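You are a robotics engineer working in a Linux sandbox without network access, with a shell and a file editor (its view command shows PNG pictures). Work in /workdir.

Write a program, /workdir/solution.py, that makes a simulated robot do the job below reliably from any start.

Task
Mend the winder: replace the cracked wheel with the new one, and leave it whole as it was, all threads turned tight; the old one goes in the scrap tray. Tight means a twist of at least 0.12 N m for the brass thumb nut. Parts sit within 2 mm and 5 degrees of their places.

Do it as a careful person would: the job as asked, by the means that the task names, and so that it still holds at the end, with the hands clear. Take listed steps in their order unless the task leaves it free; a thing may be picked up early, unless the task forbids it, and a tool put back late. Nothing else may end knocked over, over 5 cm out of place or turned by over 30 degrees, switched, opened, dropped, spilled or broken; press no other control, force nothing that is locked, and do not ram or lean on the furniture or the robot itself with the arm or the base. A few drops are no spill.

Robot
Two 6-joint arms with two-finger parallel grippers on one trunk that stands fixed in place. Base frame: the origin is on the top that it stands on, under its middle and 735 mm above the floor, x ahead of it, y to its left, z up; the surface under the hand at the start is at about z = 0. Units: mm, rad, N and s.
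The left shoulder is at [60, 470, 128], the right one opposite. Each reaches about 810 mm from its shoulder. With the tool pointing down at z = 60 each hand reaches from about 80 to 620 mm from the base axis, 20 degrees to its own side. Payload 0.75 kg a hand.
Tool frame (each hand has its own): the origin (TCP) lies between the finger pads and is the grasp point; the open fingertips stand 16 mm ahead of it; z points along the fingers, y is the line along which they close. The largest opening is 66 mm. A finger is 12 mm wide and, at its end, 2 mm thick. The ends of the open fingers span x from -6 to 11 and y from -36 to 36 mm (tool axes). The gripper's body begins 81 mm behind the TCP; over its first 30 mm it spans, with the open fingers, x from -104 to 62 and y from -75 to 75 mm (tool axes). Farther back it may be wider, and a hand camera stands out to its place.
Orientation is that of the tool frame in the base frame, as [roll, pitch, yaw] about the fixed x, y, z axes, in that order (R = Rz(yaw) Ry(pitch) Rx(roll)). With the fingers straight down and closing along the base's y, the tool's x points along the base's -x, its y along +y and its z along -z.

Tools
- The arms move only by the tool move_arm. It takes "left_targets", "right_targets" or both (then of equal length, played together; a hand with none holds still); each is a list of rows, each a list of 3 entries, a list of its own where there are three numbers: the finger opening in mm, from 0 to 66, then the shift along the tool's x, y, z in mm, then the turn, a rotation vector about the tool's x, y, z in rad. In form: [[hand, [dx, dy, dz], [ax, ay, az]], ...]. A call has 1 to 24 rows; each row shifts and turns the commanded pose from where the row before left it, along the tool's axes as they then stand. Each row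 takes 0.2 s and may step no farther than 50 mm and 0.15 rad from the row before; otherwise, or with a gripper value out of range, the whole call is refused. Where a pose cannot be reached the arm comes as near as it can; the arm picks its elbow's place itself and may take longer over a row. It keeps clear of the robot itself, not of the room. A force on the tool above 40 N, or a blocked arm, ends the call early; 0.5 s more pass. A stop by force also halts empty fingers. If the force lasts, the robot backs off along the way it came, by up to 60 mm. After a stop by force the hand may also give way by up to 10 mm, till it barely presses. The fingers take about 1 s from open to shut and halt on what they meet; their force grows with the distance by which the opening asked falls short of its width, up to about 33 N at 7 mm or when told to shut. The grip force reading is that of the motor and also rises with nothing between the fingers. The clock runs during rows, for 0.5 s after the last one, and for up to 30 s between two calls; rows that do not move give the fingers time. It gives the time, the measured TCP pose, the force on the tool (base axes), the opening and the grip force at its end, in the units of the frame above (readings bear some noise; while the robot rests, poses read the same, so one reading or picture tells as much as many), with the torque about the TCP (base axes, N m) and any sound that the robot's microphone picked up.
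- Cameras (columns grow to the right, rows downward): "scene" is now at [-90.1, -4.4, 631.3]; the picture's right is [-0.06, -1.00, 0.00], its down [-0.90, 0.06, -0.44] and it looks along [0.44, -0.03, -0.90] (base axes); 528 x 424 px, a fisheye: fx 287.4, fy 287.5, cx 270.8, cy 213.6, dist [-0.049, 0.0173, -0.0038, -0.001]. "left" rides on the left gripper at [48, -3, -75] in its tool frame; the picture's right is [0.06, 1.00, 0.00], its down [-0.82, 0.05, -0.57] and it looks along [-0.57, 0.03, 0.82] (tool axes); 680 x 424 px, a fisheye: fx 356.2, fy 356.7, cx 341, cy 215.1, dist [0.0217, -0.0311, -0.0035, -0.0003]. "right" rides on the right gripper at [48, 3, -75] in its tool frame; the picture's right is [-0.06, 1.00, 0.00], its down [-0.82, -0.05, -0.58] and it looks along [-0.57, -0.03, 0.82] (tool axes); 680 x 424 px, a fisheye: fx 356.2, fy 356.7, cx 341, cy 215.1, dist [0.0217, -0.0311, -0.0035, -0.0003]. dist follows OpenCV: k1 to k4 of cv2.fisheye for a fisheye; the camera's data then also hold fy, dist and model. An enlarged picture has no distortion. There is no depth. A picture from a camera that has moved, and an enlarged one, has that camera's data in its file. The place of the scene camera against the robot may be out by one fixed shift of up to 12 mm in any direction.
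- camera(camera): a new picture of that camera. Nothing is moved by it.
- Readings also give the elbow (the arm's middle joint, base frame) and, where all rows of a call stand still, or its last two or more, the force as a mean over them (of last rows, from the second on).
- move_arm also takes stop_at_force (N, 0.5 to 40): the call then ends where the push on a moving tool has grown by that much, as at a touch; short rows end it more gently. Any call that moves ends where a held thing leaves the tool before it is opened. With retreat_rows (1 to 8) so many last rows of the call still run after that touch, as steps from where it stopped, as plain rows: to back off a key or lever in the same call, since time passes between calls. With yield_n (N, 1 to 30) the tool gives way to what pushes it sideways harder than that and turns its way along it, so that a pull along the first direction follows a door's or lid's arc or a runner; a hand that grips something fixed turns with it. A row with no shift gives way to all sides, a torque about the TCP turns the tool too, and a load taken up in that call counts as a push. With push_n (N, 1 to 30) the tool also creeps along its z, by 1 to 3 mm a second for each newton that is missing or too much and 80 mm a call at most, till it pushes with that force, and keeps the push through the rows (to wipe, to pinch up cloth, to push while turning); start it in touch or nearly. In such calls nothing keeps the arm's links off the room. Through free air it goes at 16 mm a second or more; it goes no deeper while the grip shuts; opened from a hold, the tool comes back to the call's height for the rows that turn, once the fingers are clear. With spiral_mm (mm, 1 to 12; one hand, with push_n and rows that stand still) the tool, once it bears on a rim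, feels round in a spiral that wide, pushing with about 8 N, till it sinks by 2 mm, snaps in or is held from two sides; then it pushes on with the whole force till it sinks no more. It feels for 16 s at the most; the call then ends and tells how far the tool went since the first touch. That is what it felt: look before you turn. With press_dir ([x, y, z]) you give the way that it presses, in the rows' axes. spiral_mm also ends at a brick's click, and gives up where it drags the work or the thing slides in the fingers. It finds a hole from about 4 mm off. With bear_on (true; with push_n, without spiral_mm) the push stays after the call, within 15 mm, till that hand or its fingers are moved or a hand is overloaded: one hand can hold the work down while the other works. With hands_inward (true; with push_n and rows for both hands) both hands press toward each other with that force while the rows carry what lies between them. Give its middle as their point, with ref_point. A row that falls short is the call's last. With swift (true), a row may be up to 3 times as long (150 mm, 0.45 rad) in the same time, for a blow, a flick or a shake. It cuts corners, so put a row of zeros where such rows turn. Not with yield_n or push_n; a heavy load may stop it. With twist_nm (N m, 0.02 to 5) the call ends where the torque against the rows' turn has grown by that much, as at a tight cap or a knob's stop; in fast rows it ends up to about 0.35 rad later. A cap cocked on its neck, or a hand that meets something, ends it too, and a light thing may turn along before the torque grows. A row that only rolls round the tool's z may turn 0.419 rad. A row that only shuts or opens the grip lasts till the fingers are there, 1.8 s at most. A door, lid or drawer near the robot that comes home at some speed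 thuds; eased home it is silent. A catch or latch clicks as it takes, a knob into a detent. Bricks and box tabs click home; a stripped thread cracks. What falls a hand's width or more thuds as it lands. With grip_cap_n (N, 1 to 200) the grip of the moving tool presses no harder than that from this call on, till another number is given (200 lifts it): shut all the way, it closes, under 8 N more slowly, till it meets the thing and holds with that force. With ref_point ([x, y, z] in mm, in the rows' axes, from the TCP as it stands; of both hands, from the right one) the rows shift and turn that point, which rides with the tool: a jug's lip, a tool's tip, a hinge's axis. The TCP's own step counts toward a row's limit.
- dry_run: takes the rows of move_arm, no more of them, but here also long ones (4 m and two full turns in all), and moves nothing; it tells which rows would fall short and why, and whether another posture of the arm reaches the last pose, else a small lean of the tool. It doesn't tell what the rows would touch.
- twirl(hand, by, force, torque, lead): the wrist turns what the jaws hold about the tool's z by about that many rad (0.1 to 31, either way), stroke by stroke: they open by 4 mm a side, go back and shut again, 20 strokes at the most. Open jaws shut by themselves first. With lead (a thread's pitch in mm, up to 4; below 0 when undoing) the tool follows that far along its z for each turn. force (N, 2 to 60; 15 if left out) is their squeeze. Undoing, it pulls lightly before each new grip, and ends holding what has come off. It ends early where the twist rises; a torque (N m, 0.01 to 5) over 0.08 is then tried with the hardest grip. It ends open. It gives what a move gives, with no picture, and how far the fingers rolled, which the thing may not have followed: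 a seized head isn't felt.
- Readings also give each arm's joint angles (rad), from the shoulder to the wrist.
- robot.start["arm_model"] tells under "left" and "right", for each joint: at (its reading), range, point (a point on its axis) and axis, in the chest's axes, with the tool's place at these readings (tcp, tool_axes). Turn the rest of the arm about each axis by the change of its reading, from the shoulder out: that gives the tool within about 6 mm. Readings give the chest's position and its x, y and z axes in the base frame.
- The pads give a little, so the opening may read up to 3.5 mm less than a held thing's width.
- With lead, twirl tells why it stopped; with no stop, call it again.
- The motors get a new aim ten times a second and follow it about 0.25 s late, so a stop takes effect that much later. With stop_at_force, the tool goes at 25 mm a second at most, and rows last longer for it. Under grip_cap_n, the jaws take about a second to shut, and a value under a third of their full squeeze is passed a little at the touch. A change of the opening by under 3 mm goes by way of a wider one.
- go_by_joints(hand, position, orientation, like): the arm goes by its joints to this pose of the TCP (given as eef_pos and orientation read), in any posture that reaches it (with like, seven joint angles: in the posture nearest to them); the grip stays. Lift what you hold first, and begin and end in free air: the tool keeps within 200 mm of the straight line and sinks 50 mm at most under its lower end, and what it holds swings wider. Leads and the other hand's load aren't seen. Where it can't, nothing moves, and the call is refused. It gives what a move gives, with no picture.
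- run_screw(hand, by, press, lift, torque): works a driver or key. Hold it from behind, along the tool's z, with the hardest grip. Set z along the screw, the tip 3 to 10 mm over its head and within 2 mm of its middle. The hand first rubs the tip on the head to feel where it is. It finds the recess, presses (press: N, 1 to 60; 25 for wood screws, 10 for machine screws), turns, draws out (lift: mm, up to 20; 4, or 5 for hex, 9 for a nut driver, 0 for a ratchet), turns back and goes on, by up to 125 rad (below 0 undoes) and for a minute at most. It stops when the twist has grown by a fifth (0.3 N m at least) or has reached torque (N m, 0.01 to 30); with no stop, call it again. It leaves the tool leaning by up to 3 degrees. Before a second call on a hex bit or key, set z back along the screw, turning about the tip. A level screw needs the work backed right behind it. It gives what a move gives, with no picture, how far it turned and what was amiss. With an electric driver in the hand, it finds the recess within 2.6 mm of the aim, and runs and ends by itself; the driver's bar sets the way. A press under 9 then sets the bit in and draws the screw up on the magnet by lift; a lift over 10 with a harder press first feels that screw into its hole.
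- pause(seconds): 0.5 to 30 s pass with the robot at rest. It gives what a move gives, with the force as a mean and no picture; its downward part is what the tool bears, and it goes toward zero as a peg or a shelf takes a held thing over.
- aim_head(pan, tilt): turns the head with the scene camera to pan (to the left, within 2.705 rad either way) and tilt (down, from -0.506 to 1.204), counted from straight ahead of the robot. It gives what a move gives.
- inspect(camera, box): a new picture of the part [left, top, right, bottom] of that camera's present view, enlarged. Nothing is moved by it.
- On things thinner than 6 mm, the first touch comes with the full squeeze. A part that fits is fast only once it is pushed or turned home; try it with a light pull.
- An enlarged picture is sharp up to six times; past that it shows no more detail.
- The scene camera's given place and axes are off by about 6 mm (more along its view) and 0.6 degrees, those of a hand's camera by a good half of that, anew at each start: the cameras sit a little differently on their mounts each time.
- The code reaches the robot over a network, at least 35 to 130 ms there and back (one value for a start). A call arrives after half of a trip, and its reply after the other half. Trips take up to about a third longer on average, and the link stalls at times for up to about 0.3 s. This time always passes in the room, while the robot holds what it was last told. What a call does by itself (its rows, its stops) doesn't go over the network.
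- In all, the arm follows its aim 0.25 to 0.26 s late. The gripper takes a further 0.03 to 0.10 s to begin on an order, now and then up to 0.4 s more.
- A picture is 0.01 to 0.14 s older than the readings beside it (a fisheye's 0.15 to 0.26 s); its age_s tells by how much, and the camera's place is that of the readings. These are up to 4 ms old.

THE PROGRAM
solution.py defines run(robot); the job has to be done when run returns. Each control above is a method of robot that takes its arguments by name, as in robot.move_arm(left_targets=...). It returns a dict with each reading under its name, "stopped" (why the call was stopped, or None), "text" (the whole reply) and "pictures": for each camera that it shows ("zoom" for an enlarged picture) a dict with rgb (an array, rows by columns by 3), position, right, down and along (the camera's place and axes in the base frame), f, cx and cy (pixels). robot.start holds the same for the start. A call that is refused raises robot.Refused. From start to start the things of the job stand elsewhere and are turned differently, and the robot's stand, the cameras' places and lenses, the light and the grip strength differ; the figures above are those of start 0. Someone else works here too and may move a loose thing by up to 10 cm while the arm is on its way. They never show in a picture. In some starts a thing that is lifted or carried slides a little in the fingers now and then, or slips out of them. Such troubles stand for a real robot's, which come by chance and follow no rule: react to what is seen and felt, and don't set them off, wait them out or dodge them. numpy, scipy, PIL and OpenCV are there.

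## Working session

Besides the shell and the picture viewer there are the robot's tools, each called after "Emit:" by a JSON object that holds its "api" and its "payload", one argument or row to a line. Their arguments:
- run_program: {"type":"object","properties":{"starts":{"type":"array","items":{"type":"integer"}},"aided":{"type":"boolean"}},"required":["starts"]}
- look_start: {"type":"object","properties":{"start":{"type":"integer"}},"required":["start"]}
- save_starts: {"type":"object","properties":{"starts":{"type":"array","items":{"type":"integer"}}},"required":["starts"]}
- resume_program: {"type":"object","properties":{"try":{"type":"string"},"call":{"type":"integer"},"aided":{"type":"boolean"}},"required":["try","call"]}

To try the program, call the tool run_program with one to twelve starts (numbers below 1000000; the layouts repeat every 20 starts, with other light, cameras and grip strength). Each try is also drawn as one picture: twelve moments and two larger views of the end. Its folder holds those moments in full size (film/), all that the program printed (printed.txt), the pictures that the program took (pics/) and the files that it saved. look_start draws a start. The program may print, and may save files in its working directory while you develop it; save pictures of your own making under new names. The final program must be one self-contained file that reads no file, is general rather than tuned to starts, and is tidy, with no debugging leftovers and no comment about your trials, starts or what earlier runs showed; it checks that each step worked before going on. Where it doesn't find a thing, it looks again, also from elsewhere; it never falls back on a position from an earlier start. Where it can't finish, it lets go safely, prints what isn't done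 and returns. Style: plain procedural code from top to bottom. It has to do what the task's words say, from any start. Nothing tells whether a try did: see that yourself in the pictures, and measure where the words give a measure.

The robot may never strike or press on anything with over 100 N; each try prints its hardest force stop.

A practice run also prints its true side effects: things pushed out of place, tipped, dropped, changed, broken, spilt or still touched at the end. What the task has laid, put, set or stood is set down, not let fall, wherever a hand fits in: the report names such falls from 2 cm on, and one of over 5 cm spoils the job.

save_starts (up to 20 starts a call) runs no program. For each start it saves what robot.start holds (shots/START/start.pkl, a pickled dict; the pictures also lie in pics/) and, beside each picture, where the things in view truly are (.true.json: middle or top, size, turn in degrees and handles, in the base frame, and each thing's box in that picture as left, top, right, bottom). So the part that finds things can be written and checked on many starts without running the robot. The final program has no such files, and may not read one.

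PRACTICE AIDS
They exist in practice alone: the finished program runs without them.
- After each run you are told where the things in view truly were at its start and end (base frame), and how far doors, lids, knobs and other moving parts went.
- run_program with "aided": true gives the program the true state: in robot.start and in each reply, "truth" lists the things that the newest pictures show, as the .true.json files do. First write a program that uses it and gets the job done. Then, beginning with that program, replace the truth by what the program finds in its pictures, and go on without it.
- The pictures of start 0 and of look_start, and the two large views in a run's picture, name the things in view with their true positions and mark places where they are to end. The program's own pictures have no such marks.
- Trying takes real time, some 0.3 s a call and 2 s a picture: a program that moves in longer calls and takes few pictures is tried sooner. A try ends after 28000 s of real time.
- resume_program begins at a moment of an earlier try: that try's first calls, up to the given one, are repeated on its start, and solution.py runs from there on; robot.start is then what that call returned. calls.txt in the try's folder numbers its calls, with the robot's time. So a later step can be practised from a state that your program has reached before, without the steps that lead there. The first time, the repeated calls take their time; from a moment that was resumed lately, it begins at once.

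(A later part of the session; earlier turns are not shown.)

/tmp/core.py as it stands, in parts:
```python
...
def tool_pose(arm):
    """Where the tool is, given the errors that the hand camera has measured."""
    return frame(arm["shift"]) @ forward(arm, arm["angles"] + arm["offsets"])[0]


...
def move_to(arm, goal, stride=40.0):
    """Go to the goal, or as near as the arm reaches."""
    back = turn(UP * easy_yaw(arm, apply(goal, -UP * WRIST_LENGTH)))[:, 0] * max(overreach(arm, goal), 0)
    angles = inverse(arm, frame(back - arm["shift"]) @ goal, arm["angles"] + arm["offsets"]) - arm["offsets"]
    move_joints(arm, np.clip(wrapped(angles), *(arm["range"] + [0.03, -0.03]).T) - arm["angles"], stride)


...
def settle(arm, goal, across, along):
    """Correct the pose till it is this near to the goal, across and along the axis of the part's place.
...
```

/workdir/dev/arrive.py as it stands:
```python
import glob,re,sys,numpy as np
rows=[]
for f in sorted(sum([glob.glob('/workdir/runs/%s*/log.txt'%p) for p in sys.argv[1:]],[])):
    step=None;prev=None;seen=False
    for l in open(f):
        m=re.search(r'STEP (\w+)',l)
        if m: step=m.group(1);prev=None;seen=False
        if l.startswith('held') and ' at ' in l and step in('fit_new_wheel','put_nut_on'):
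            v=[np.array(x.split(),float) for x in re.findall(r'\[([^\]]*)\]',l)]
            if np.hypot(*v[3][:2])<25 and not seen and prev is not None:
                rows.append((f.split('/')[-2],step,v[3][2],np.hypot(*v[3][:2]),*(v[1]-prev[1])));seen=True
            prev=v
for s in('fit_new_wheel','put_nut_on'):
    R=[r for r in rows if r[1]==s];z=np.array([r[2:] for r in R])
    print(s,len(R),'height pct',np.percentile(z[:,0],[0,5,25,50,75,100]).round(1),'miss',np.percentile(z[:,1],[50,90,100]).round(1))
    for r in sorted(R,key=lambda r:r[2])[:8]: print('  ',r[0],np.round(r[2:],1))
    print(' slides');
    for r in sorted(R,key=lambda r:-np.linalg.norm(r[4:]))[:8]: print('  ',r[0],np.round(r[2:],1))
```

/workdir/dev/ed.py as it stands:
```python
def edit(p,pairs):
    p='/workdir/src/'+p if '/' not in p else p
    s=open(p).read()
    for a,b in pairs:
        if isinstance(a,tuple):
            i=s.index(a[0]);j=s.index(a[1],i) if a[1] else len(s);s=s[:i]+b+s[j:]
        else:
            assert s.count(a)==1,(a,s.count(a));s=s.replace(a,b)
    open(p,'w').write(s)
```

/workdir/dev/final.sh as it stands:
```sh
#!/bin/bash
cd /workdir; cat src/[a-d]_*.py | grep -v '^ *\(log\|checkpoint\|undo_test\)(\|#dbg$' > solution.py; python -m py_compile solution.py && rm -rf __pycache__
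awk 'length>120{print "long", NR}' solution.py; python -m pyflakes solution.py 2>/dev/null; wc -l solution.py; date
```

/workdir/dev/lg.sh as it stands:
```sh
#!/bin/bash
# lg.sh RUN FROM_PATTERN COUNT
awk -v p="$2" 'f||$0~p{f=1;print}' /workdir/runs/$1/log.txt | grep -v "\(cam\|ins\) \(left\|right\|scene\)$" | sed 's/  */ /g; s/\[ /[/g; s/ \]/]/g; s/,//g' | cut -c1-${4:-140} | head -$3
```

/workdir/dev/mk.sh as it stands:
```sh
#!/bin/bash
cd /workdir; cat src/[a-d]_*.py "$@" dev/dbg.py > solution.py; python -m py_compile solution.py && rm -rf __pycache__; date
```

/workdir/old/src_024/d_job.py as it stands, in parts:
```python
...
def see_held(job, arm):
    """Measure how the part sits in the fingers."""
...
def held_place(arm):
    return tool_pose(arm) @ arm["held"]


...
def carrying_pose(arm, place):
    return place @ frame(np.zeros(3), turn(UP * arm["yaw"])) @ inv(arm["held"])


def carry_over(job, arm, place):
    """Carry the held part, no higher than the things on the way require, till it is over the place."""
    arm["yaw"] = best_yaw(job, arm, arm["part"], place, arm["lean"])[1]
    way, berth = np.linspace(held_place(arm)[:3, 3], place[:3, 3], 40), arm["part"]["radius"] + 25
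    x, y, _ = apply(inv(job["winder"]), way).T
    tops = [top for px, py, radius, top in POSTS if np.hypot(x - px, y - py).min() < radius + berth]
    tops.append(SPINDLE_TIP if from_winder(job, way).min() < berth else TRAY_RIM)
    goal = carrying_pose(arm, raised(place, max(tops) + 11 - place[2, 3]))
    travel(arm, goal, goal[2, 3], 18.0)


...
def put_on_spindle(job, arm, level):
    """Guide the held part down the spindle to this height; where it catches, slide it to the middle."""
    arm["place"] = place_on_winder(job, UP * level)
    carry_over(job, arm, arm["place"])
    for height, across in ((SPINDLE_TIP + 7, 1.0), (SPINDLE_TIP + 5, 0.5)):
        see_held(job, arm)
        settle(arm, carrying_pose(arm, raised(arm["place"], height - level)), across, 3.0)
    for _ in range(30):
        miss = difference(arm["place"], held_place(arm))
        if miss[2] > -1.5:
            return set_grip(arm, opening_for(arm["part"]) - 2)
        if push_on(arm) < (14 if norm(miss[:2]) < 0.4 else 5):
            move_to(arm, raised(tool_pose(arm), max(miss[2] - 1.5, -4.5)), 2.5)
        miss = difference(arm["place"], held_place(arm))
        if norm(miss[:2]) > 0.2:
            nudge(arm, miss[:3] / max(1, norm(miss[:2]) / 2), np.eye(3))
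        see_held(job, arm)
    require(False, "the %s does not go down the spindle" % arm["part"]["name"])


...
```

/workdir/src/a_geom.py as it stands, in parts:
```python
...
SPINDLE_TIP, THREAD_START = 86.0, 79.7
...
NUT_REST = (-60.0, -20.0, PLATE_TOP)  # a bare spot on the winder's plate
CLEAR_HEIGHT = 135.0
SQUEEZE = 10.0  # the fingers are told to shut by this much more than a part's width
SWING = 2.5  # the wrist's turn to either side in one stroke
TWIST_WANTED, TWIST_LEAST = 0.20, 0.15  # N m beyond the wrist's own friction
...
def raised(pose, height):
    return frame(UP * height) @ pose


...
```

```bash
cd /workdir && python - <<'E'
import sys;sys.path.insert(0,'dev')
from ed import edit
edit('a_geom.py',[("CLEAR_HEIGHT = 135.0\n","CLEAR_HEIGHT = 135.0\nHEADROOM = 19.0  # under a carried part, as the arm sags and the part may slide down in the fingers\n")])
edit('d_job.py',[("max(tops) + 11 - place[2, 3]","max(tops) + HEADROOM - place[2, 3]"),
('''    carry_over(job, arm, arm["place"])
    for height, across in ((SPINDLE_TIP + 7, 1.0), (SPINDLE_TIP + 5, 0.5)):
        see_held(job, arm)
        settle(arm, carrying_pose(arm, raised(arm["place"], height - level)), across, 3.0)
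''','''    carry_over(job, arm, arm["place"])
    for height, across in ((SPINDLE_TIP + 8, 1.0), (SPINDLE_TIP + 5, 0.5)):
        see_held(job, arm)
        if held_place(arm)[2, 3] < height - 5:
            move_to(arm, raised(tool_pose(arm), height - held_place(arm)[2, 3]), 4.0)
        settle(arm, carrying_pose(arm, raised(arm["place"], height - level)), across, 3.0)
''')])
E
cat dev/y2.py dev/drops.py; dev/mk.sh
```

```text
_send=send;_DROPS={};_RNG=np.random.default_rng();_STEP=[None];_ARMED=[True]
def send(arm,aims,**o):
    if _ARMED[0] and arm["part"] and holds(arm) and norm((aims[-1]-arm["aim"])[:2,3])>35 and _DROPS.get(_STEP[0],0)<2:
        _DROPS[_STEP[0]]=_DROPS.get(_STEP[0],0)+1
        k=_RNG.integers(len(aims)//4+1,max(len(aims)-2,len(aims)//4+2));_send(arm,aims[:k]);arm["grip"]=opening_for(arm["part"])-8;_send(arm,aims[k:k+3]);_send(arm,[arm["aim"]]*4)
        arm["robot"].camera(camera="scene")
        log('DROPPED',arm["part"]["name"]);require(False,"test drop")
    return _send(arm,aims,**o)
_attempt=attempt
def attempt(job,step):
    _STEP[0]=step;return _attempt(job,step)
_lf=lay_flat
def lay_flat(*a):
    k=_ARMED[0];_ARMED[0]=False
    try: _lf(*a)
    finally: _ARMED[0]=k
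_turn_over=turn_over
def turn_over(*a):
    _ARMED[0]=False
    try: _turn_over(*a)
    finally: _ARMED[0]=True
def screw_home(job,arm): return 0
def undo_test(job,arm): pass
_print=print
def print(*a):
    if a[0]!='Setback:': _print(*a)
import sys;sys.path.insert(0,'/workdir/dev')
from off import *
import re,itertools
ims=[]
for run in sorted(glob.glob('/workdir/runs/%s*'%sys.argv[1]),key=lambda r:int(r.split('start')[1])):
    L=load(os.path.basename(run));n=0;ev=[]
    for line in open(run+'/log.txt'):
        m=re.match(r'\s+#(\d+)',line)
        if m:n=int(m[1])
        if line.startswith('DROPPED') or 'SETBACK' in line and ('held thing' in line or 'left the fingers' in line):
            if line.startswith('DROPPED'): part=line.split()[1]
            k=min([k for k in L if k>n and L[k]['cam']=='scene' and L[k]['zoom']],default=max(L));W,T=truthW(L[k],L)
            t=[t for q,t in T.items() if part in q][0]
            ev.append('\n   #%d %s %s t%d:'%(n,part[:3],apply(inv(W),t['centre']).round().astype(int).tolist(),t['tilt']))
        elif line.startswith('see') and 'fallen' not in line: part=line.split()[1][:3]
        elif line.startswith('SETBACK') and 'test drop' not in line: ev.append(re.sub(r'\b(the|is|it|was|where|have|wheel|thumb) ','',line[8:].strip())[:34]+';')
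        elif 'STEP' in line and (not ev or line.split()[-1]!=step): step=line.split()[-1];ev.append('['+step.split('_')[1]+']')
        elif line.startswith('turning'): ev.append('TURN')
        elif line.startswith('edge'): ev.append('EDGE')
    print(run.split('/')[-1],' '.join(k+('x%d'%c if (c:=len(list(g)))>1 else '') for k,g in itertools.groupby(ev)))
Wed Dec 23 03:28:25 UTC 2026
```

Emit:
{"api": "run_program", "payload": {
  "starts": [1022,104,131,201,203,205,207,208,210,214],
  "aided": true
}}

```text
start 1022: the program ran to its end; ended at 479 s after 423 calls; force stops 0; side effects: none; picture: runs/026_start1022/film.png
truly, at the start (base frame, mm): bench winder middle [218.0, -11.0, 51.0], turned -118.0 degrees; new wheel middle [195.0, 179.0, 13.0], turned -36.0 degrees; brass thumb nut middle [214.0, -3.0, 81.0], turned -118.0 degrees; cracked wheel middle [214.0, -3.0, 66.0], turned -118.0 degrees; scrap top [239.0, -197.0, 10.0], turned -97.0 degrees; scrap tray middle [239.0, -197.0, 18.0], turned -97.0 degrees; winder project board middle [255.0, -23.0, 3.0], turned -97.0 degrees; winder leaflet middle [543.0, -78.0, 133.0], turned -90.0 degrees
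truly, at the end (base frame, mm): bench winder middle [212.0, -6.0, 51.0], turned -123.0 degrees; new wheel middle [208.0, 2.0, 66.0], turned -57.0 degrees; brass thumb nut middle [208.0, 3.0, 81.0], turned -160.0 degrees; cracked wheel middle [232.0, -202.0, 17.0], turned -76.0 degrees; scrap top [243.0, -194.0, 10.0], turned -97.0 degrees; scrap tray middle [243.0, -194.0, 18.0], turned -97.0 degrees; winder leaflet middle [543.0, -78.0, 133.0], turned -90.0 degrees; winder project board middle [255.0, -23.0, 3.0], turned -97.0 degrees
The winder is mended, its nut tight with about 0.30 N m.

start 104: the program ran to its end; ended at 477 s after 422 calls; force stops 0; side effects: none; picture: runs/026_start104/film.png
truly, at the start (base frame, mm): bench winder middle [303.0, 16.0, 51.0], turned -56.0 degrees; new wheel middle [361.0, 215.0, 13.0], turned -109.0 degrees; brass thumb nut middle [294.0, 16.0, 81.0], turned -56.0 degrees; cracked wheel middle [294.0, 16.0, 66.0], turned -56.0 degrees; scrap top [301.0, -182.0, 10.0], turned -91.0 degrees; winder project board middle [299.0, -7.0, 3.0], turned -91.0 degrees; scrap tray middle [301.0, -182.0, 18.0], turned -91.0 degrees; winder leaflet middle [559.0, 7.0, 133.0], turned -90.0 degrees
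truly, at the end (base frame, mm): bench winder middle [293.0, 21.0, 51.0], turned -64.0 degrees; new wheel middle [284.0, 23.0, 66.0], turned -147.0 degrees; brass thumb nut middle [284.0, 22.0, 81.0], turned -14.0 degrees; cracked wheel middle [299.0, -182.0, 17.0], turned -33.0 degrees; scrap top [303.0, -181.0, 10.0], turned -91.0 degrees; scrap tray middle [303.0, -181.0, 18.0], turned -91.0 degrees; winder project board middle [299.0, -7.0, 3.0], turned -91.0 degrees; winder leaflet middle [559.0, 7.0, 133.0], turned -90.0 degrees
The winder is mended, its nut tight with about 0.26 N m.

start 131: the program ran to its end; ended at 460 s after 407 calls; force stops 0; side effects: none; picture: runs/026_start131/film.png
truly, at the start (base frame, mm): bench winder middle [274.0, 69.0, 51.0], turned -108.0 degrees; new wheel middle [353.0, 243.0, 13.0], turned 169.0 degrees; brass thumb nut middle [268.0, 76.0, 81.0], turned -108.0 degrees; cracked wheel middle [268.0, 76.0, 66.0], turned -108.0 degrees; scrap top [317.0, -108.0, 10.0], turned -89.0 degrees; scrap tray middle [317.0, -108.0, 18.0], turned -89.0 degrees; winder project board middle [308.0, 67.0, 3.0], turned -89.0 degrees; winder leaflet middle [589.0, 82.0, 133.0], turned -93.0 degrees
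truly, at the end (base frame, mm): bench winder middle [270.0, 71.0, 51.0], turned -110.0 degrees; new wheel middle [264.0, 79.0, 66.0], turned 125.0 degrees; brass thumb nut middle [264.0, 79.0, 81.0], turned -108.0 degrees; cracked wheel middle [313.0, -104.0, 17.0], turned 76.0 degrees; scrap top [317.0, -108.0, 10.0], turned -89.0 degrees; scrap tray middle [317.0, -108.0, 18.0], turned -89.0 degrees; winder project board middle [308.0, 67.0, 3.0], turned -89.0 degrees; winder leaflet middle [589.0, 82.0, 133.0], turned -93.0 degrees
The winder is mended, its nut tight with about 0.30 N m.

start 201: the program ran to its end; ended at 443 s after 397 calls; force stops 0; side effects: none; picture: runs/026_start201/film.png
truly, at the start (base frame, mm): bench winder middle [276.0, 4.0, 51.0], turned -83.0 degrees; new wheel middle [136.0, 209.0, 13.0], turned -126.0 degrees; brass thumb nut middle [268.0, 8.0, 81.0], turned -83.0 degrees; cracked wheel middle [268.0, 8.0, 66.0], turned -83.0 degrees; scrap top [227.0, -181.0, 10.0], turned -91.0 degrees; winder leaflet middle [486.0, -12.0, 133.0], turned -89.0 degrees; scrap tray middle [227.0, -181.0, 18.0], turned -91.0 degrees; winder project board middle [224.0, -6.0, 3.0], turned -91.0 degrees
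truly, at the end (base frame, mm): bench winder middle [275.0, 7.0, 51.0], turned -86.0 degrees; new wheel middle [266.0, 11.0, 66.0], turned -124.0 degrees; brass thumb nut middle [266.0, 11.0, 81.0], turned -51.0 degrees; cracked wheel middle [222.0, -177.0, 17.0], turned -41.0 degrees; scrap top [227.0, -182.0, 10.0], turned -91.0 degrees; scrap tray middle [227.0, -182.0, 18.0], turned -91.0 degrees; winder leaflet middle [486.0, -12.0, 133.0], turned -89.0 degrees; winder project board middle [224.0, -6.0, 3.0], turned -91.0 degrees
The winder is mended, its nut tight with about 0.26 N m.

start 203: the program ran to its end; ended at 502 s after 402 calls; force stops 0; side effects: none; picture: runs/026_start203/film.png
truly, at the start (base frame, mm): bench winder middle [186.0, 9.0, 51.0], turned -71.0 degrees; new wheel middle [171.0, 191.0, 13.0], turned 50.0 degrees; brass thumb nut middle [177.0, 11.0, 81.0], turned -71.0 degrees; cracked wheel middle [177.0, 11.0, 66.0], turned -71.0 degrees; scrap top [209.0, -172.0, 10.0], turned -90.0 degrees; winder leaflet middle [474.0, -80.0, 133.0], turned -86.0 degrees; scrap tray middle [209.0, -172.0, 18.0], turned -90.0 degrees; winder project board middle [205.0, 3.0, 3.0], turned -90.0 degrees
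truly, at the end (base frame, mm): bench winder middle [181.0, 14.0, 51.0], turned -75.0 degrees; new wheel middle [172.0, 17.0, 66.0], turned 39.0 degrees; brass thumb nut middle [172.0, 17.0, 81.0], turned -23.0 degrees; cracked wheel middle [210.0, -174.0, 17.0], turned -36.0 degrees; scrap top [209.0, -172.0, 10.0], turned -90.0 degrees; winder leaflet middle [474.0, -80.0, 133.0], turned -86.0 degrees; scrap tray middle [209.0, -172.0, 18.0], turned -90.0 degrees; winder project board middle [205.0, 3.0, 3.0], turned -90.0 degrees
The winder is mended, its nut tight with about 0.33 N m.

start 205: the program ran to its end; ended at 476 s after 384 calls; force stops 0; side effects: none; picture: runs/026_start205/film.png
truly, at the start (base frame, mm): bench winder middle [280.0, -15.0, 51.0], turned -75.0 degrees; new wheel middle [317.0, 186.0, 13.0], turned 75.0 degrees; brass thumb nut middle [271.0, -12.0, 81.0], turned -75.0 degrees; cracked wheel middle [271.0, -12.0, 66.0], turned -75.0 degrees; scrap top [295.0, -182.0, 10.0], turned -92.0 degrees; scrap tray middle [295.0, -182.0, 18.0], turned -92.0 degrees; winder project board middle [297.0, -7.0, 3.0], turned -92.0 degrees; winder leaflet middle [584.0, 9.0, 133.0], turned -87.0 degrees
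truly, at the end (base frame, mm): bench winder middle [279.0, -15.0, 51.0], turned -76.0 degrees; new wheel middle [270.0, -12.0, 66.0], turned 57.0 degrees; brass thumb nut middle [270.0, -12.0, 81.0], turned -25.0 degrees; cracked wheel middle [294.0, -185.0, 17.0], turned -42.0 degrees; scrap top [296.0, -181.0, 10.0], turned -92.0 degrees; scrap tray middle [296.0, -181.0, 18.0], turned -92.0 degrees; winder project board middle [296.0, -7.0, 3.0], turned -92.0 degrees; winder leaflet middle [584.0, 9.0, 133.0], turned -87.0 degrees
The winder is mended, its nut tight with about 0.22 N m.

start 207: the program ran to its end; ended at 450 s after 404 calls; force stops 0; side effects: none; picture: runs/026_start207/film.png
truly, at the start (base frame, mm): bench winder middle [231.0, 87.0, 51.0], turned -88.0 degrees; new wheel middle [344.0, 94.0, 13.0], turned -100.0 degrees; brass thumb nut middle [222.0, 91.0, 81.0], turned -88.0 degrees; cracked wheel middle [222.0, 91.0, 66.0], turned -88.0 degrees; scrap top [281.0, -96.0, 10.0], turned -84.0 degrees; scrap tray middle [281.0, -96.0, 18.0], turned -84.0 degrees; winder project board middle [257.0, 78.0, 3.0], turned -84.0 degrees; winder leaflet middle [539.0, 65.0, 133.0], turned -89.0 degrees
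truly, at the end (base frame, mm): bench winder middle [226.0, 92.0, 51.0], turned -91.0 degrees; new wheel middle [218.0, 97.0, 66.0], turned -147.0 degrees; brass thumb nut middle [218.0, 97.0, 81.0], turned -76.0 degrees; cracked wheel middle [275.0, -100.0, 17.0], turned -72.0 degrees; scrap top [281.0, -95.0, 10.0], turned -83.0 degrees; scrap tray middle [281.0, -95.0, 18.0], turned -83.0 degrees; winder leaflet middle [539.0, 65.0, 133.0], turned -89.0 degrees; winder project board middle [256.0, 78.0, 3.0], turned -84.0 degrees
Setback: the new wheel is not where it was expected
The winder is mended, its nut tight with about 0.26 N m.

start 208: the program ran to its end; ended at 487 s after 411 calls; force stops 0; side effects: none; picture: runs/026_start208/film.png
truly, at the start (base frame, mm): bench winder middle [211.0, 18.0, 51.0], turned -97.0 degrees; new wheel middle [336.0, -24.0, 13.0], turned 28.0 degrees; brass thumb nut middle [204.0, 24.0, 81.0], turned -97.0 degrees; cracked wheel middle [204.0, 24.0, 66.0], turned -97.0 degrees; scrap top [245.0, -133.0, 10.0], turned -95.0 degrees; scrap tray middle [245.0, -133.0, 18.0], turned -95.0 degrees; winder project board middle [256.0, 41.0, 3.0], turned -95.0 degrees; winder leaflet middle [534.0, 19.0, 133.0], turned -90.0 degrees
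truly, at the end (base frame, mm): bench winder middle [206.0, 23.0, 51.0], turned -101.0 degrees; new wheel middle [199.0, 29.0, 66.0], turned 13.0 degrees; brass thumb nut middle [199.0, 29.0, 81.0], turned -88.0 degrees; cracked wheel middle [247.0, -138.0, 17.0], turned -55.0 degrees; scrap top [246.0, -133.0, 10.0], turned -95.0 degrees; scrap tray middle [246.0, -133.0, 18.0], turned -95.0 degrees; winder project board middle [256.0, 42.0, 3.0], turned -95.0 degrees; winder leaflet middle [534.0, 19.0, 133.0], turned -90.0 degrees
The winder is mended, its nut tight with about 0.25 N m.

start 210: the program ran to its end; ended at 468 s after 422 calls; force stops 0; side effects: none; picture: runs/026_start210/film.png
truly, at the start (base frame, mm): bench winder middle [302.0, -51.0, 51.0], turned -129.0 degrees; new wheel middle [254.0, 155.0, 13.0], turned -159.0 degrees; brass thumb nut middle [299.0, -42.0, 81.0], turned -129.0 degrees; cracked wheel middle [299.0, -42.0, 66.0], turned -129.0 degrees; scrap top [328.0, -236.0, 10.0], turned -88.0 degrees; winder project board middle [316.0, -61.0, 3.0], turned -88.0 degrees; scrap tray middle [328.0, -236.0, 18.0], turned -88.0 degrees; winder leaflet middle [594.0, -96.0, 133.0], turned -90.0 degrees
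truly, at the end (base frame, mm): bench winder middle [301.0, -55.0, 51.0], turned -132.0 degrees; new wheel middle [298.0, -46.0, 66.0], turned -43.0 degrees; brass thumb nut middle [298.0, -46.0, 81.0], turned -111.0 degrees; cracked wheel middle [324.0, -230.0, 17.0], turned -73.0 degrees; scrap top [332.0, -232.0, 10.0], turned -88.0 degrees; scrap tray middle [332.0, -232.0, 18.0], turned -88.0 degrees; winder project board middle [316.0, -61.0, 3.0], turned -88.0 degrees; winder leaflet middle [594.0, -96.0, 133.0], turned -90.0 degrees
The winder is mended, its nut tight with about 0.32 N m.

start 214: the program ran to its end; ended at 470 s after 425 calls; force stops 0; side effects: none; picture: runs/026_start214/film.png
truly, at the start (base frame, mm): bench winder middle [230.0, -58.0, 51.0], turned -91.0 degrees; new wheel middle [212.0, 134.0, 13.0], turned 148.0 degrees; brass thumb nut middle [222.0, -53.0, 81.0], turned -91.0 degrees; cracked wheel middle [222.0, -53.0, 66.0], turned -91.0 degrees; scrap top [370.0, -35.0, 10.0], turned 82.0 degrees; scrap tray middle [370.0, -35.0, 18.0], turned 82.0 degrees; winder project board middle [278.0, -75.0, 3.0], turned -89.0 degrees; winder leaflet middle [562.0, -111.0, 133.0], turned -93.0 degrees
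truly, at the end (base frame, mm): bench winder middle [230.0, -62.0, 51.0], turned -92.0 degrees; new wheel middle [222.0, -56.0, 66.0], turned 140.0 degrees; brass thumb nut middle [222.0, -56.0, 81.0], turned -56.0 degrees; cracked wheel middle [368.0, -34.0, 17.0], turned -47.0 degrees; scrap top [370.0, -35.0, 10.0], turned 82.0 degrees; winder leaflet middle [562.0, -111.0, 133.0], turned -93.0 degrees; winder project board middle [278.0, -75.0, 3.0], turned -89.0 degrees; scrap tray middle [370.0, -35.0, 18.0], turned 82.0 degrees
The winder is mended, its nut tight with about 0.32 N m.
```

```bash
cd /workdir && python dev/arrive.py 026; dev/lg.sh 026_start207 "STEP fit_new" 40 170
```

```text
fit_new_wheel 10 height pct [ 94.7  95.  100.8 109.  110.9 112.9] miss [3.  4.2 6.9]
   026_start208 [94.7  2.1  0.   0.   0. ]
   026_start1022 [95.4  3.  -0.2  0.1  5. ]
   026_start210 [ 1.006e+02  6.900e+00 -1.000e-01  0.000e+00  2.000e-01]
   026_start201 [101.6   1.9   0.    0.    0. ]
   026_start203 [108.3   0.5   0.    0.    0. ]
   026_start207 [1.098e+02 3.800e+00 1.000e-01 0.000e+00 1.100e+00]
   026_start205 [110.7   3.9  -0.    0.    0. ]
   026_start214 [111.    3.1   0.    0.   -0. ]
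 slides
   026_start1022 [95.4  3.  -0.2  0.1  5. ]
   026_start207 [1.098e+02 3.800e+00 1.000e-01 0.000e+00 1.100e+00]
   026_start210 [ 1.006e+02  6.900e+00 -1.000e-01  0.000e+00  2.000e-01]
   026_start104 [ 1.117e+02  2.700e+00  1.000e-01 -0.000e+00  2.000e-01]
   026_start201 [101.6   1.9   0.    0.    0. ]
   026_start205 [110.7   3.9  -0.    0.    0. ]
   026_start214 [111.    3.1   0.    0.   -0. ]
   026_start208 [94.7  2.1  0.   0.   0. ]
put_nut_on 10 height pct [101.7 102.3 103.2 104.3 105.2 105.7] miss [2.6 4.2 6.8]
   026_start131 [ 1.017e+02  9.000e-01 -1.000e-01 -0.000e+00  1.000e-01]
   026_start207 [ 1.03e+02  2.60e+00  1.00e-01 -1.00e-01  1.00e-01]
   026_start210 [103.    1.6   0.2   0.   -0.2]
   026_start201 [103.5   1.5  -0.4   0.3   0. ]
   026_start104 [ 1.04e+02  6.80e+00  0.00e+00  1.00e-01 -1.00e-01]
   026_start205 [104.6   2.5  -0.    0.    0.2]
   026_start208 [ 1.051e+02  1.700e+00 -2.000e-01 -0.000e+00  1.000e-01]
   026_start203 [ 1.052e+02  3.700e+00  1.000e-01  1.000e-01 -1.000e-01]
 slides
   026_start201 [103.5   1.5  -0.4   0.3   0. ]
   026_start210 [103.    1.6   0.2   0.   -0.2]
   026_start208 [ 1.051e+02  1.700e+00 -2.000e-01 -0.000e+00  1.000e-01]
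   026_start205 [104.6   2.5  -0.    0.    0.2]
   026_start203 [ 1.052e+02  3.700e+00  1.000e-01  1.000e-01 -1.000e-01]
   026_start207 [ 1.03e+02  2.60e+00  1.00e-01 -1.00e-01  1.00e-01]
   026_start131 [ 1.017e+02  9.000e-01 -1.000e-01 -0.000e+00  1.000e-01]
   026_start104 [ 1.04e+02  6.80e+00  0.00e+00  1.00e-01 -1.00e-01]
CHECKPOINT 175 STEP fit_new_wheel
 #176 198.70 aim_head R {'pan': 0.0 'tilt': 1.1} [358.9 -293.2 222.3] F [-0.3 0.6 0.5] Tz 0.03 w 66.00 0.00 
survey 0.14 0.65 [216. 96.] -88.42 [276. -93.]
search new wheel 1 0.36 [342. 98. 6.]
search new wheel 1 0.36 [342. 98. 6.]
plan 0.43 left 0.00 134.01
 #179 204.70 12r g66 [-93.8 -162.2 113.] L [344.4 87.0 130.2] F [-5.0 6.4 -1.5] Tz -0.05 w 66.00 0.00 
 #180 205.80 3r g66 [0.6 4.8 17.4] L [345.7 85.7 117.9] F [1.1 -1.1 2.9] Tz 0.09 w 66.00 0.10 
hover [0.91 1.] [-1.92 120.22 7.92] [0.94 -0.06]
 #182 207.80 6r g66 [5.2 5.2 44.6] L [344.1 90.3 74.0] F [1.1 -0.9 2.0] Tz -0.03 w 66.00 0.10 
 #183 cam left new(342 79 13 -100 0)
see new [0.9 1.] [-1.27 120.72 7.68] [0.66 -0.12]
 #184 209.70 6r g66 [-0.2 1.3 28.2] L [344.0 91.0 43.6] F [-0.6 -0.4 1.4] Tz -0.09 w 66.00 0.10 
 #185 cam left new(335 44 13 -100 0)
see new [0. 0.05]
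see new [0. 0.04]
SETBACK the new wheel is not where it was expected
CHECKPOINT 186 STEP fit_new_wheel
 #187 212.40 9r g66 [-3.5 -3.5 -37.4] L [342.5 92.2 65.2] F [-0.5 0.2 -3.3] Tz 0.04 w 66.00 0.00 
 #188 214.40 7r g66 [-4.1 -9. -94.2] L [345.2 89.4 160.5] F [1.2 -0.8 -1.6] Tz 0.02 w 66.00 0.10 
 #189 216.70 9r g66 [99.3 158.1 -73.1] L [365.3 276.9 227.4] F [5.4 -4.2 1.9] Tz 0.08 w 66.00 0.00 
 #190 217.50 1r g66 [0. 0. 0.] L [365.1 277.0 227.3] F [5.2 -4.4 2.3] Tz 0.05 w 66.00 0.00 
 #191 218.50 aim_head R {'pan': 0.0 'tilt': 1.1} [358.8 -293.2 222.3] F [-0.4 0.2 -0.2] Tz 0.02 w 66.00 0.10 
survey 0.13 0.64 [216. 96.] -88.42 [276. -93.]
search new wheel 1 0.41 [332. 48. 6.]
search new wheel 1 0.41 [332. 48. 6.]
plan 0.46 left 0.00 163.97
 #194 225.20 15r g66 [-62.9 -227.2 116.] L [333.9 40.1 129.1] F [-5.3 7.8 -2.3] Tz -0.06 w 66.00 0.20 
 #195 226.40 3r g66 [-3.1 3.6 13.2] L [337.3 38.3 115.1] F [2.6 -4.9 0.7] Tz 0.02 w 66.00 0.00 
hover [0.93 1.] [47.02 112.06 7.23] [0.29 0.15]
 #197 228.40 6r g66 [0.6 8.1 42.3] L [335.8 43.0 78.4] F [1.7 -1.9 1.9] Tz 0.02 w 66.00 0.00 
see new [0.89 1.] [47.94 110.57 7.88] [0.4 -0.06]
 #199 230.50 7r g66 [-0.2 1.5 33.] L [336.6 43.2 46.6] F [0.3 -0.4 1.0] Tz -0.09 w 66.00 0.00 
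see new [0.78 1.] [48.15 111.35 7.07] [0.15 -0.05]
 #201 232.40 6r g66 [-0. -0.2 19.4] L [337.9 42.8 27.3] F [1.4 -0.6 1.4] Tz -0.09 w 66.00 0.20 
 #202 233.20 1r g66 [0.2 -0.9 -4.9] L [336.0 44.5 27.0] F [-2.4 2.9 0.4] Tz -0.11 w 66.00 0.10 
 #203 233.90 1r g66 [-1.2 -1.5 -0.] L [336.9 43.3 27.2] F [-1.9 3.1 1.0] Tz -0.04 w 66.00 0.10 
see new [0.74 1.] [48.21 111.24 7.51] [0.38 -0.24]
 #205 235.20 1r g42 [0. 0. 0.] L [336.5 42.3 27.1] F [-1.8 3.2 1.6] Tz 0.04 w 50.80 28.60 
 #206 237.40 8r g42 [-1.2 -2.8 -17.3] L [335.5 42.8 31.5] F [1.8 -2.2 -3.0] Tz -0.01 w 50.50 28.20 
```

```bash
cd /workdir && rm -rf old/src_026 && cp -r src old/src_026 && dev/mk.sh dev/y2.py
```

```text
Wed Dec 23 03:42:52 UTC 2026
```

Emit:
{"api": "run_program", "payload": {
  "starts": [220,222,224,226,229,231,233,235,237,239],
  "aided": true
}}

```text
start 220: the program ran to its end; ended at 550 s after 382 calls; force stops 0; side effects: sw wheel worn was dropped, not set down; picture: runs/027_start220/film.png
truly, at the start (base frame, mm): bench winder middle [283.0, 26.0, 51.0], turned -97.0 degrees; new wheel middle [173.0, 24.0, 13.0], turned 79.0 degrees; brass thumb nut middle [275.0, 32.0, 81.0], turned -97.0 degrees; cracked wheel middle [275.0, 32.0, 66.0], turned -97.0 degrees; scrap top [333.0, 209.0, 10.0], turned -169.0 degrees; scrap tray middle [333.0, 209.0, 18.0], turned -169.0 degrees; winder project board middle [251.0, 50.0, 3.0], turned -91.0 degrees; winder leaflet middle [528.0, 82.0, 133.0], turned -87.0 degrees
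truly, at the end (base frame, mm): bench winder middle [282.0, 27.0, 51.0], turned -97.0 degrees; new wheel middle [173.0, 24.0, 13.0], turned 79.0 degrees; brass thumb nut middle [263.0, 96.0, 62.0], turned -72.0 degrees; cracked wheel middle [305.0, 134.0, 30.0], turned -56.0 degrees; scrap top [333.0, 209.0, 10.0], turned -169.0 degrees; scrap tray middle [333.0, 209.0, 18.0], turned -169.0 degrees; winder leaflet middle [528.0, 82.0, 133.0], turned -87.0 degrees; winder project board middle [251.0, 50.0, 3.0], turned -91.0 degrees
NOTE 195 heard thud
Not done: lay the cracked wheel in the scrap tray
Not done: seat the new wheel
Not done: put the thumb nut back and turn it tight
Not done: check the scrap tray

start 222: the program ran to its end; ended at 403 s after 318 calls; force stops 0; side effects: none; picture: runs/027_start222/film.png
truly, at the start (base frame, mm): bench winder middle [218.0, -11.0, 51.0], turned -118.0 degrees; new wheel middle [195.0, 179.0, 13.0], turned -36.0 degrees; brass thumb nut middle [214.0, -3.0, 81.0], turned -118.0 degrees; cracked wheel middle [214.0, -3.0, 66.0], turned -118.0 degrees; scrap top [240.0, -197.0, 10.0], turned -97.0 degrees; scrap tray middle [240.0, -197.0, 18.0], turned -97.0 degrees; winder project board middle [255.0, -23.0, 3.0], turned -97.0 degrees; winder leaflet middle [543.0, -78.0, 133.0], turned -90.0 degrees
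truly, at the end (base frame, mm): bench winder middle [219.0, -14.0, 51.0], turned -119.0 degrees; new wheel middle [195.0, 179.0, 13.0], turned -36.0 degrees; brass thumb nut middle [178.0, 52.0, 19.0], turned 54.0 degrees; cracked wheel middle [214.0, -6.0, 66.0], turned -118.0 degrees; scrap top [240.0, -197.0, 10.0], turned -97.0 degrees; scrap tray middle [240.0, -197.0, 18.0], turned -97.0 degrees; winder leaflet middle [543.0, -78.0, 133.0], turned -90.0 degrees; winder project board middle [255.0, -23.0, 3.0], turned -97.0 degrees
Not done: take the thumb nut off
Not done: lay the cracked wheel in the scrap tray
Not done: seat the new wheel
Not done: put the thumb nut back and turn it tight
Not done: check the scrap tray

start 224: the program ran to its end; ended at 976 s after 713 calls; force stops 0; side effects: none; picture: runs/027_start224/film.png
truly, at the start (base frame, mm): bench winder middle [303.0, 16.0, 51.0], turned -56.0 degrees; new wheel middle [361.0, 215.0, 13.0], turned -109.0 degrees; brass thumb nut middle [294.0, 16.0, 81.0], turned -56.0 degrees; cracked wheel middle [294.0, 16.0, 66.0], turned -56.0 degrees; scrap top [301.0, -182.0, 10.0], turned -91.0 degrees; scrap tray middle [301.0, -182.0, 18.0], turned -91.0 degrees; winder project board middle [299.0, -7.0, 3.0], turned -91.0 degrees; winder leaflet middle [559.0, 7.0, 133.0], turned -90.0 degrees
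truly, at the end (base frame, mm): bench winder middle [303.0, 17.0, 51.0], turned -56.0 degrees; new wheel middle [293.0, 16.0, 66.0], turned -83.0 degrees; brass thumb nut middle [293.0, 16.0, 87.0], turned 62.0 degrees; cracked wheel middle [298.0, -185.0, 17.0], turned 79.0 degrees; scrap top [301.0, -185.0, 10.0], turned -90.0 degrees; scrap tray middle [301.0, -185.0, 18.0], turned -90.0 degrees; winder leaflet middle [559.0, 7.0, 133.0], turned -90.0 degrees; winder project board middle [299.0, -7.0, 3.0], turned -91.0 degrees
NOTE 221 heard thud
The winder is mended, its nut tight with about 0.00 N m.

start 226: the program ran to its end; ended at 1371 s after 1006 calls; force stops 0; side effects: none; picture: runs/027_start226/film.png
truly, at the start (base frame, mm): bench winder middle [285.0, -11.0, 51.0], turned -65.0 degrees; new wheel middle [303.0, 169.0, 13.0], turned 129.0 degrees; brass thumb nut middle [276.0, -10.0, 81.0], turned -65.0 degrees; cracked wheel middle [276.0, -10.0, 66.0], turned -65.0 degrees; scrap top [270.0, -216.0, 10.0], turned -84.0 degrees; scrap tray middle [270.0, -216.0, 18.0], turned -84.0 degrees; winder project board middle [247.0, -43.0, 3.0], turned -84.0 degrees; winder leaflet middle [534.0, -98.0, 133.0], turned -88.0 degrees
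truly, at the end (base frame, mm): bench winder middle [284.0, -10.0, 51.0], turned -65.0 degrees; new wheel middle [274.0, -9.0, 66.0], turned -127.0 degrees; brass thumb nut middle [274.0, -9.0, 87.0], turned -105.0 degrees; cracked wheel middle [271.0, -215.0, 17.0], turned 172.0 degrees; scrap top [270.0, -217.0, 10.0], turned -84.0 degrees; scrap tray middle [270.0, -217.0, 18.0], turned -84.0 degrees; winder leaflet middle [534.0, -98.0, 133.0], turned -88.0 degrees; winder project board middle [247.0, -43.0, 3.0], turned -84.0 degrees
NOTE 251 heard thud
The winder is mended, its nut tight with about 0.00 N m.

start 229: the program ran to its end; ended at 177 s after 162 calls; force stops 0; side effects: none; picture: runs/027_start229/film.png
truly, at the start (base frame, mm): bench winder middle [211.0, 60.0, 51.0], turned -90.0 degrees; new wheel middle [334.0, -22.0, 13.0], turned -105.0 degrees; brass thumb nut middle [203.0, 65.0, 81.0], turned -90.0 degrees; cracked wheel middle [203.0, 65.0, 66.0], turned -90.0 degrees; scrap top [268.0, -125.0, 10.0], turned -87.0 degrees; scrap tray middle [268.0, -125.0, 18.0], turned -87.0 degrees; winder leaflet middle [538.0, 26.0, 133.0], turned -91.0 degrees; winder project board middle [255.0, 50.0, 3.0], turned -87.0 degrees
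truly, at the end (base frame, mm): bench winder middle [209.0, 61.0, 51.0], turned -91.0 degrees; new wheel middle [334.0, -22.0, 13.0], turned -105.0 degrees; brass thumb nut middle [103.0, 21.0, 10.0], turned 174.0 degrees; cracked wheel middle [201.0, 66.0, 66.0], turned -91.0 degrees; scrap top [268.0, -125.0, 10.0], turned -87.0 degrees; scrap tray middle [268.0, -125.0, 18.0], turned -87.0 degrees; winder project board middle [255.0, 50.0, 3.0], turned -87.0 degrees; winder leaflet middle [538.0, 26.0, 133.0], turned -91.0 degrees
Not done: take the thumb nut off
Not done: lay the cracked wheel in the scrap tray
Not done: seat the new wheel
Not done: put the thumb nut back and turn it tight
Not done: check the scrap tray

start 231: the program ran to its end; ended at 946 s after 739 calls; force stops 0; side effects: none; picture: runs/027_start231/film.png
truly, at the start (base frame, mm): bench winder middle [274.0, 69.0, 51.0], turned -108.0 degrees; new wheel middle [353.0, 243.0, 13.0], turned 169.0 degrees; brass thumb nut middle [268.0, 76.0, 81.0], turned -108.0 degrees; cracked wheel middle [268.0, 76.0, 66.0], turned -108.0 degrees; scrap top [317.0, -108.0, 10.0], turned -89.0 degrees; scrap tray middle [317.0, -108.0, 18.0], turned -89.0 degrees; winder project board middle [308.0, 67.0, 3.0], turned -89.0 degrees; winder leaflet middle [589.0, 82.0, 133.0], turned -93.0 degrees
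truly, at the end (base frame, mm): bench winder middle [274.0, 69.0, 51.0], turned -107.0 degrees; new wheel middle [268.0, 77.0, 66.0], turned -157.0 degrees; brass thumb nut middle [268.0, 77.0, 87.0], turned 145.0 degrees; cracked wheel middle [313.0, -114.0, 17.0], turned -65.0 degrees; scrap top [317.0, -106.0, 10.0], turned -89.0 degrees; scrap tray middle [317.0, -106.0, 18.0], turned -89.0 degrees; winder project board middle [308.0, 67.0, 3.0], turned -89.0 degrees; winder leaflet middle [589.0, 82.0, 133.0], turned -93.0 degrees
The winder is mended, its nut tight with about 0.00 N m.

start 233: the program ran to its end; ended at 833 s after 661 calls; force stops 0; side effects: none; picture: runs/027_start233/film.png
truly, at the start (base frame, mm): bench winder middle [234.0, 28.0, 51.0], turned -106.0 degrees; new wheel middle [302.0, 176.0, 13.0], turned -48.0 degrees; brass thumb nut middle [228.0, 35.0, 81.0], turned -106.0 degrees; cracked wheel middle [228.0, 35.0, 66.0], turned -106.0 degrees; scrap top [235.0, -135.0, 10.0], turned -92.0 degrees; scrap tray middle [235.0, -135.0, 18.0], turned -92.0 degrees; winder leaflet middle [511.0, -39.0, 133.0], turned -91.0 degrees; winder project board middle [236.0, 40.0, 3.0], turned -92.0 degrees
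truly, at the end (base frame, mm): bench winder middle [234.0, 28.0, 51.0], turned -106.0 degrees; new wheel middle [228.0, 35.0, 66.0], turned 59.0 degrees; brass thumb nut middle [228.0, 35.0, 87.0], turned 156.0 degrees; cracked wheel middle [231.0, -137.0, 17.0], turned 1.0 degrees; scrap top [236.0, -135.0, 10.0], turned -92.0 degrees; scrap tray middle [236.0, -135.0, 18.0], turned -92.0 degrees; winder leaflet middle [511.0, -39.0, 133.0], turned -91.0 degrees; winder project board middle [236.0, 40.0, 3.0], turned -92.0 degrees
NOTE 371 heard thud
The winder is mended, its nut tight with about 0.00 N m.

start 235: the program ran to its end; ended at 851 s after 671 calls; force stops 0; side effects: none; picture: runs/027_start235/film.png
truly, at the start (base frame, mm): bench winder middle [191.0, 75.0, 51.0], turned -98.0 degrees; new wheel middle [366.0, 104.0, 13.0], turned 97.0 degrees; brass thumb nut middle [184.0, 81.0, 81.0], turned -98.0 degrees; cracked wheel middle [184.0, 81.0, 66.0], turned -98.0 degrees; scrap top [253.0, -108.0, 10.0], turned -92.0 degrees; scrap tray middle [253.0, -108.0, 18.0], turned -92.0 degrees; winder project board middle [255.0, 68.0, 3.0], turned -92.0 degrees; winder leaflet middle [530.0, 64.0, 133.0], turned -89.0 degrees
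truly, at the end (base frame, mm): bench winder middle [190.0, 75.0, 51.0], turned -98.0 degrees; new wheel middle [183.0, 81.0, 66.0], turned 64.0 degrees; brass thumb nut middle [183.0, 81.0, 87.0], turned -167.0 degrees; cracked wheel middle [247.0, -105.0, 17.0], turned 104.0 degrees; scrap top [253.0, -107.0, 10.0], turned -92.0 degrees; scrap tray middle [253.0, -107.0, 18.0], turned -92.0 degrees; winder leaflet middle [530.0, 64.0, 133.0], turned -89.0 degrees; winder project board middle [256.0, 67.0, 3.0], turned -92.0 degrees
The winder is mended, its nut tight with about 0.00 N m.

start 237: the program ran to its end; ended at 940 s after 716 calls; force stops 0; side effects: none; picture: runs/027_start237/film.png
truly, at the start (base frame, mm): bench winder middle [239.0, 12.0, 51.0], turned -68.0 degrees; new wheel middle [252.0, 214.0, 13.0], turned 111.0 degrees; brass thumb nut middle [229.0, 14.0, 81.0], turned -68.0 degrees; cracked wheel middle [229.0, 14.0, 66.0], turned -68.0 degrees; scrap top [253.0, -180.0, 10.0], turned -92.0 degrees; winder leaflet middle [529.0, -137.0, 133.0], turned -90.0 degrees; scrap tray middle [253.0, -180.0, 18.0], turned -92.0 degrees; winder project board middle [254.0, -5.0, 3.0], turned -92.0 degrees
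truly, at the end (base frame, mm): bench winder middle [233.0, 2.0, 51.0], turned -61.0 degrees; new wheel middle [223.0, 2.0, 66.0], turned -173.0 degrees; brass thumb nut middle [223.0, 2.0, 87.0], turned -98.0 degrees; cracked wheel middle [252.0, -181.0, 17.0], turned 34.0 degrees; scrap top [253.0, -181.0, 10.0], turned -92.0 degrees; winder leaflet middle [529.0, -137.0, 133.0], turned -90.0 degrees; scrap tray middle [253.0, -181.0, 18.0], turned -92.0 degrees; winder project board middle [254.0, -5.0, 3.0], turned -92.0 degrees
NOTE 307 heard thud
The winder is mended, its nut tight with about 0.00 N m.

start 239: the program ran to its end; ended at 929 s after 738 calls; force stops 0; side effects: none; picture: runs/027_start239/film.png
truly, at the start (base frame, mm): bench winder middle [236.0, -10.0, 51.0], turned -86.0 degrees; new wheel middle [198.0, 214.0, 12.0], turned 170.0 degrees; brass thumb nut middle [228.0, -6.0, 81.0], turned -86.0 degrees; cracked wheel middle [228.0, -6.0, 66.0], turned -86.0 degrees; scrap top [229.0, -212.0, 10.0], turned -93.0 degrees; scrap tray middle [229.0, -212.0, 18.0], turned -93.0 degrees; winder project board middle [234.0, -37.0, 3.0], turned -93.0 degrees; winder leaflet middle [520.0, 46.0, 133.0], turned -90.0 degrees
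truly, at the end (base frame, mm): bench winder middle [236.0, -9.0, 51.0], turned -85.0 degrees; new wheel middle [228.0, -4.0, 66.0], turned -142.0 degrees; brass thumb nut middle [228.0, -5.0, 87.0], turned 129.0 degrees; cracked wheel middle [225.0, -210.0, 17.0], turned -11.0 degrees; scrap top [229.0, -211.0, 10.0], turned -93.0 degrees; scrap tray middle [229.0, -211.0, 18.0], turned -93.0 degrees; winder leaflet middle [520.0, 46.0, 133.0], turned -90.0 degrees; winder project board middle [234.0, -37.0, 3.0], turned -93.0 degrees
NOTE 276 heard thud
The winder is mended, its nut tight with about 0.00 N m.
```

```bash
cd /workdir && dev/final.sh && python dev/drops.py 027
```

```text
1443 solution.py
027_start220 [mounts] [nut] 
   #128 thu [-55, -21, 62] t0: [old] 
   #197 cra [-104, 18, 30] t55: cracked not expected;x5 EDGE cracked does not stand after all; cracked not expected;x2
027_start222 [mounts] [nut] 
   #134 thu [-29, -6, 79] t2: 
   #168 thu [-33, -60, 19] t90: EDGE nut does not stand after all; EDGE nut does not stand after all; nut not expected; EDGE nut does not stand after all; EDGE nut does not stand after all; EDGE nut does not stand after all; EDGE nut does not stand after all;
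027_start224 [mounts] [nut] 
   #139 thu [-50, -16, 62] t0: [old] 
   #223 cra [105, -73, 22] t24: 
   #256 cra [174, -119, 17] t180: [new] 
   #329 new [-59, 140, 13] t180: TURN EDGE 
   #425 new [35, -82, 13] t0: [nut] 
   #513 thu [-40, -29, 68] t90: EDGE fingers missed nut; EDGE fingers missed nut; EDGE fingers missed nut; EDGE fingers missed nut; EDGE 
   #656 thu [49, -107, 13] t0: [tray]
027_start226 [mounts] [nut] 
   #150 thu [-59, -22, 68] t90: EDGE TURN 
   #251 thu [-78, -97, 13] t180: nut not expected; TURN EDGE 
   #377 thu [-185, 1, 13] t180: TURN EDGE fingers met something; EDGE TURN EDGE [old] 
   #617 cra [67, -41, 62] t0: 
   #641 cra [160, -83, 29] t31: [new] 
   #731 new [-138, 82, 13] t180: TURN EDGE 
   #823 new [9, -31, 63] t7: [nut] 
   #914 thu [-48, -19, 62] t0: 
   #944 thu [-44, -93, 13] t0: [tray]
027_start229 [mounts] [nut] 
   #133 thu [47, -97, 10] t165: no hand can get at nut;x8
027_start231 [mounts] [nut] 
   #144 thu [-55, -20, 62] t180: TURN EDGE 
   #252 thu [70, -94, 8] t6: [old] 
   #322 cra [37, 29, 73] t29: 
   #354 cra [155, 85, 17] t0: [new] 
   #432 new [-125, 8, 13] t180: TURN EDGE 
   #525 new [-39, 8, 76] t38: [nut] 
   #642 thu [-47, -171, 7] t0: 
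   #673 thu [-5, -19, 79] t4: [tray]
027_start233 [mounts] [nut] 
   #149 thu [-77, -34, 62] t8: EDGE nut does not stand after all; [old] 
   #250 cra [135, 39, 29] t34: [new] 
   #327 new [-26, 12, 75] t37: winder not was; 
   #373 new [-7, -90, 13] t180: TURN EDGE [nut] 
   #560 thu [-48, -13, 62] t0: 
   #590 thu [-51, -83, 13] t0: [tray]
027_start235 [mounts] [nut] 
   #129 thu [-52, -19, 62] t0: [old] 
   #210 cra [119, 64, 27] t40: 
   #244 cra [167, 83, 17] t0: [new] new not expected; 
   #326 new [-10, 19, 77] t45: 
   #375 new [-3, 20, 81] t90: EDGE [nut] 
   #489 thu [-22, -32, 68] t90: EDGE fingers met something; EDGE 
   #571 thu [-53, 10, 62] t0: [tray]
027_start237 [mounts] [nut] 
   #145 thu [1, 0, 87] t0: 
   #172 thu [-1, 0, 87] t0: 
   #214 thu [-14, -2, 83] t25: EDGE [old] 
   #309 cra [120, -43, 29] t47: 
   #342 cra [145, -53, 30] t36: [new] 
   #421 new [-17, 18, 76] t41: [nut] 
   #522 thu [-47, -19, 62] t0: 
   #551 thu [-28, -38, 68] t94: EDGE TURN EDGE [tray]
027_start239 [mounts] [nut] 
   #158 thu [-43, -14, 67] t52: fingers met something; [old] 
   #278 cra [189, -22, 17] t0: [new] 
   #342 new [-66, 0, 73] t29: 
   #375 new [-53, 4, 75] t36: [nut] 
   #484 thu [142, -90, 19] t90: nut not expected; EDGE TURN EDGE 
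   #673 thu [105, -96, 13] t0: [tray]
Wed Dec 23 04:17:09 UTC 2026
```

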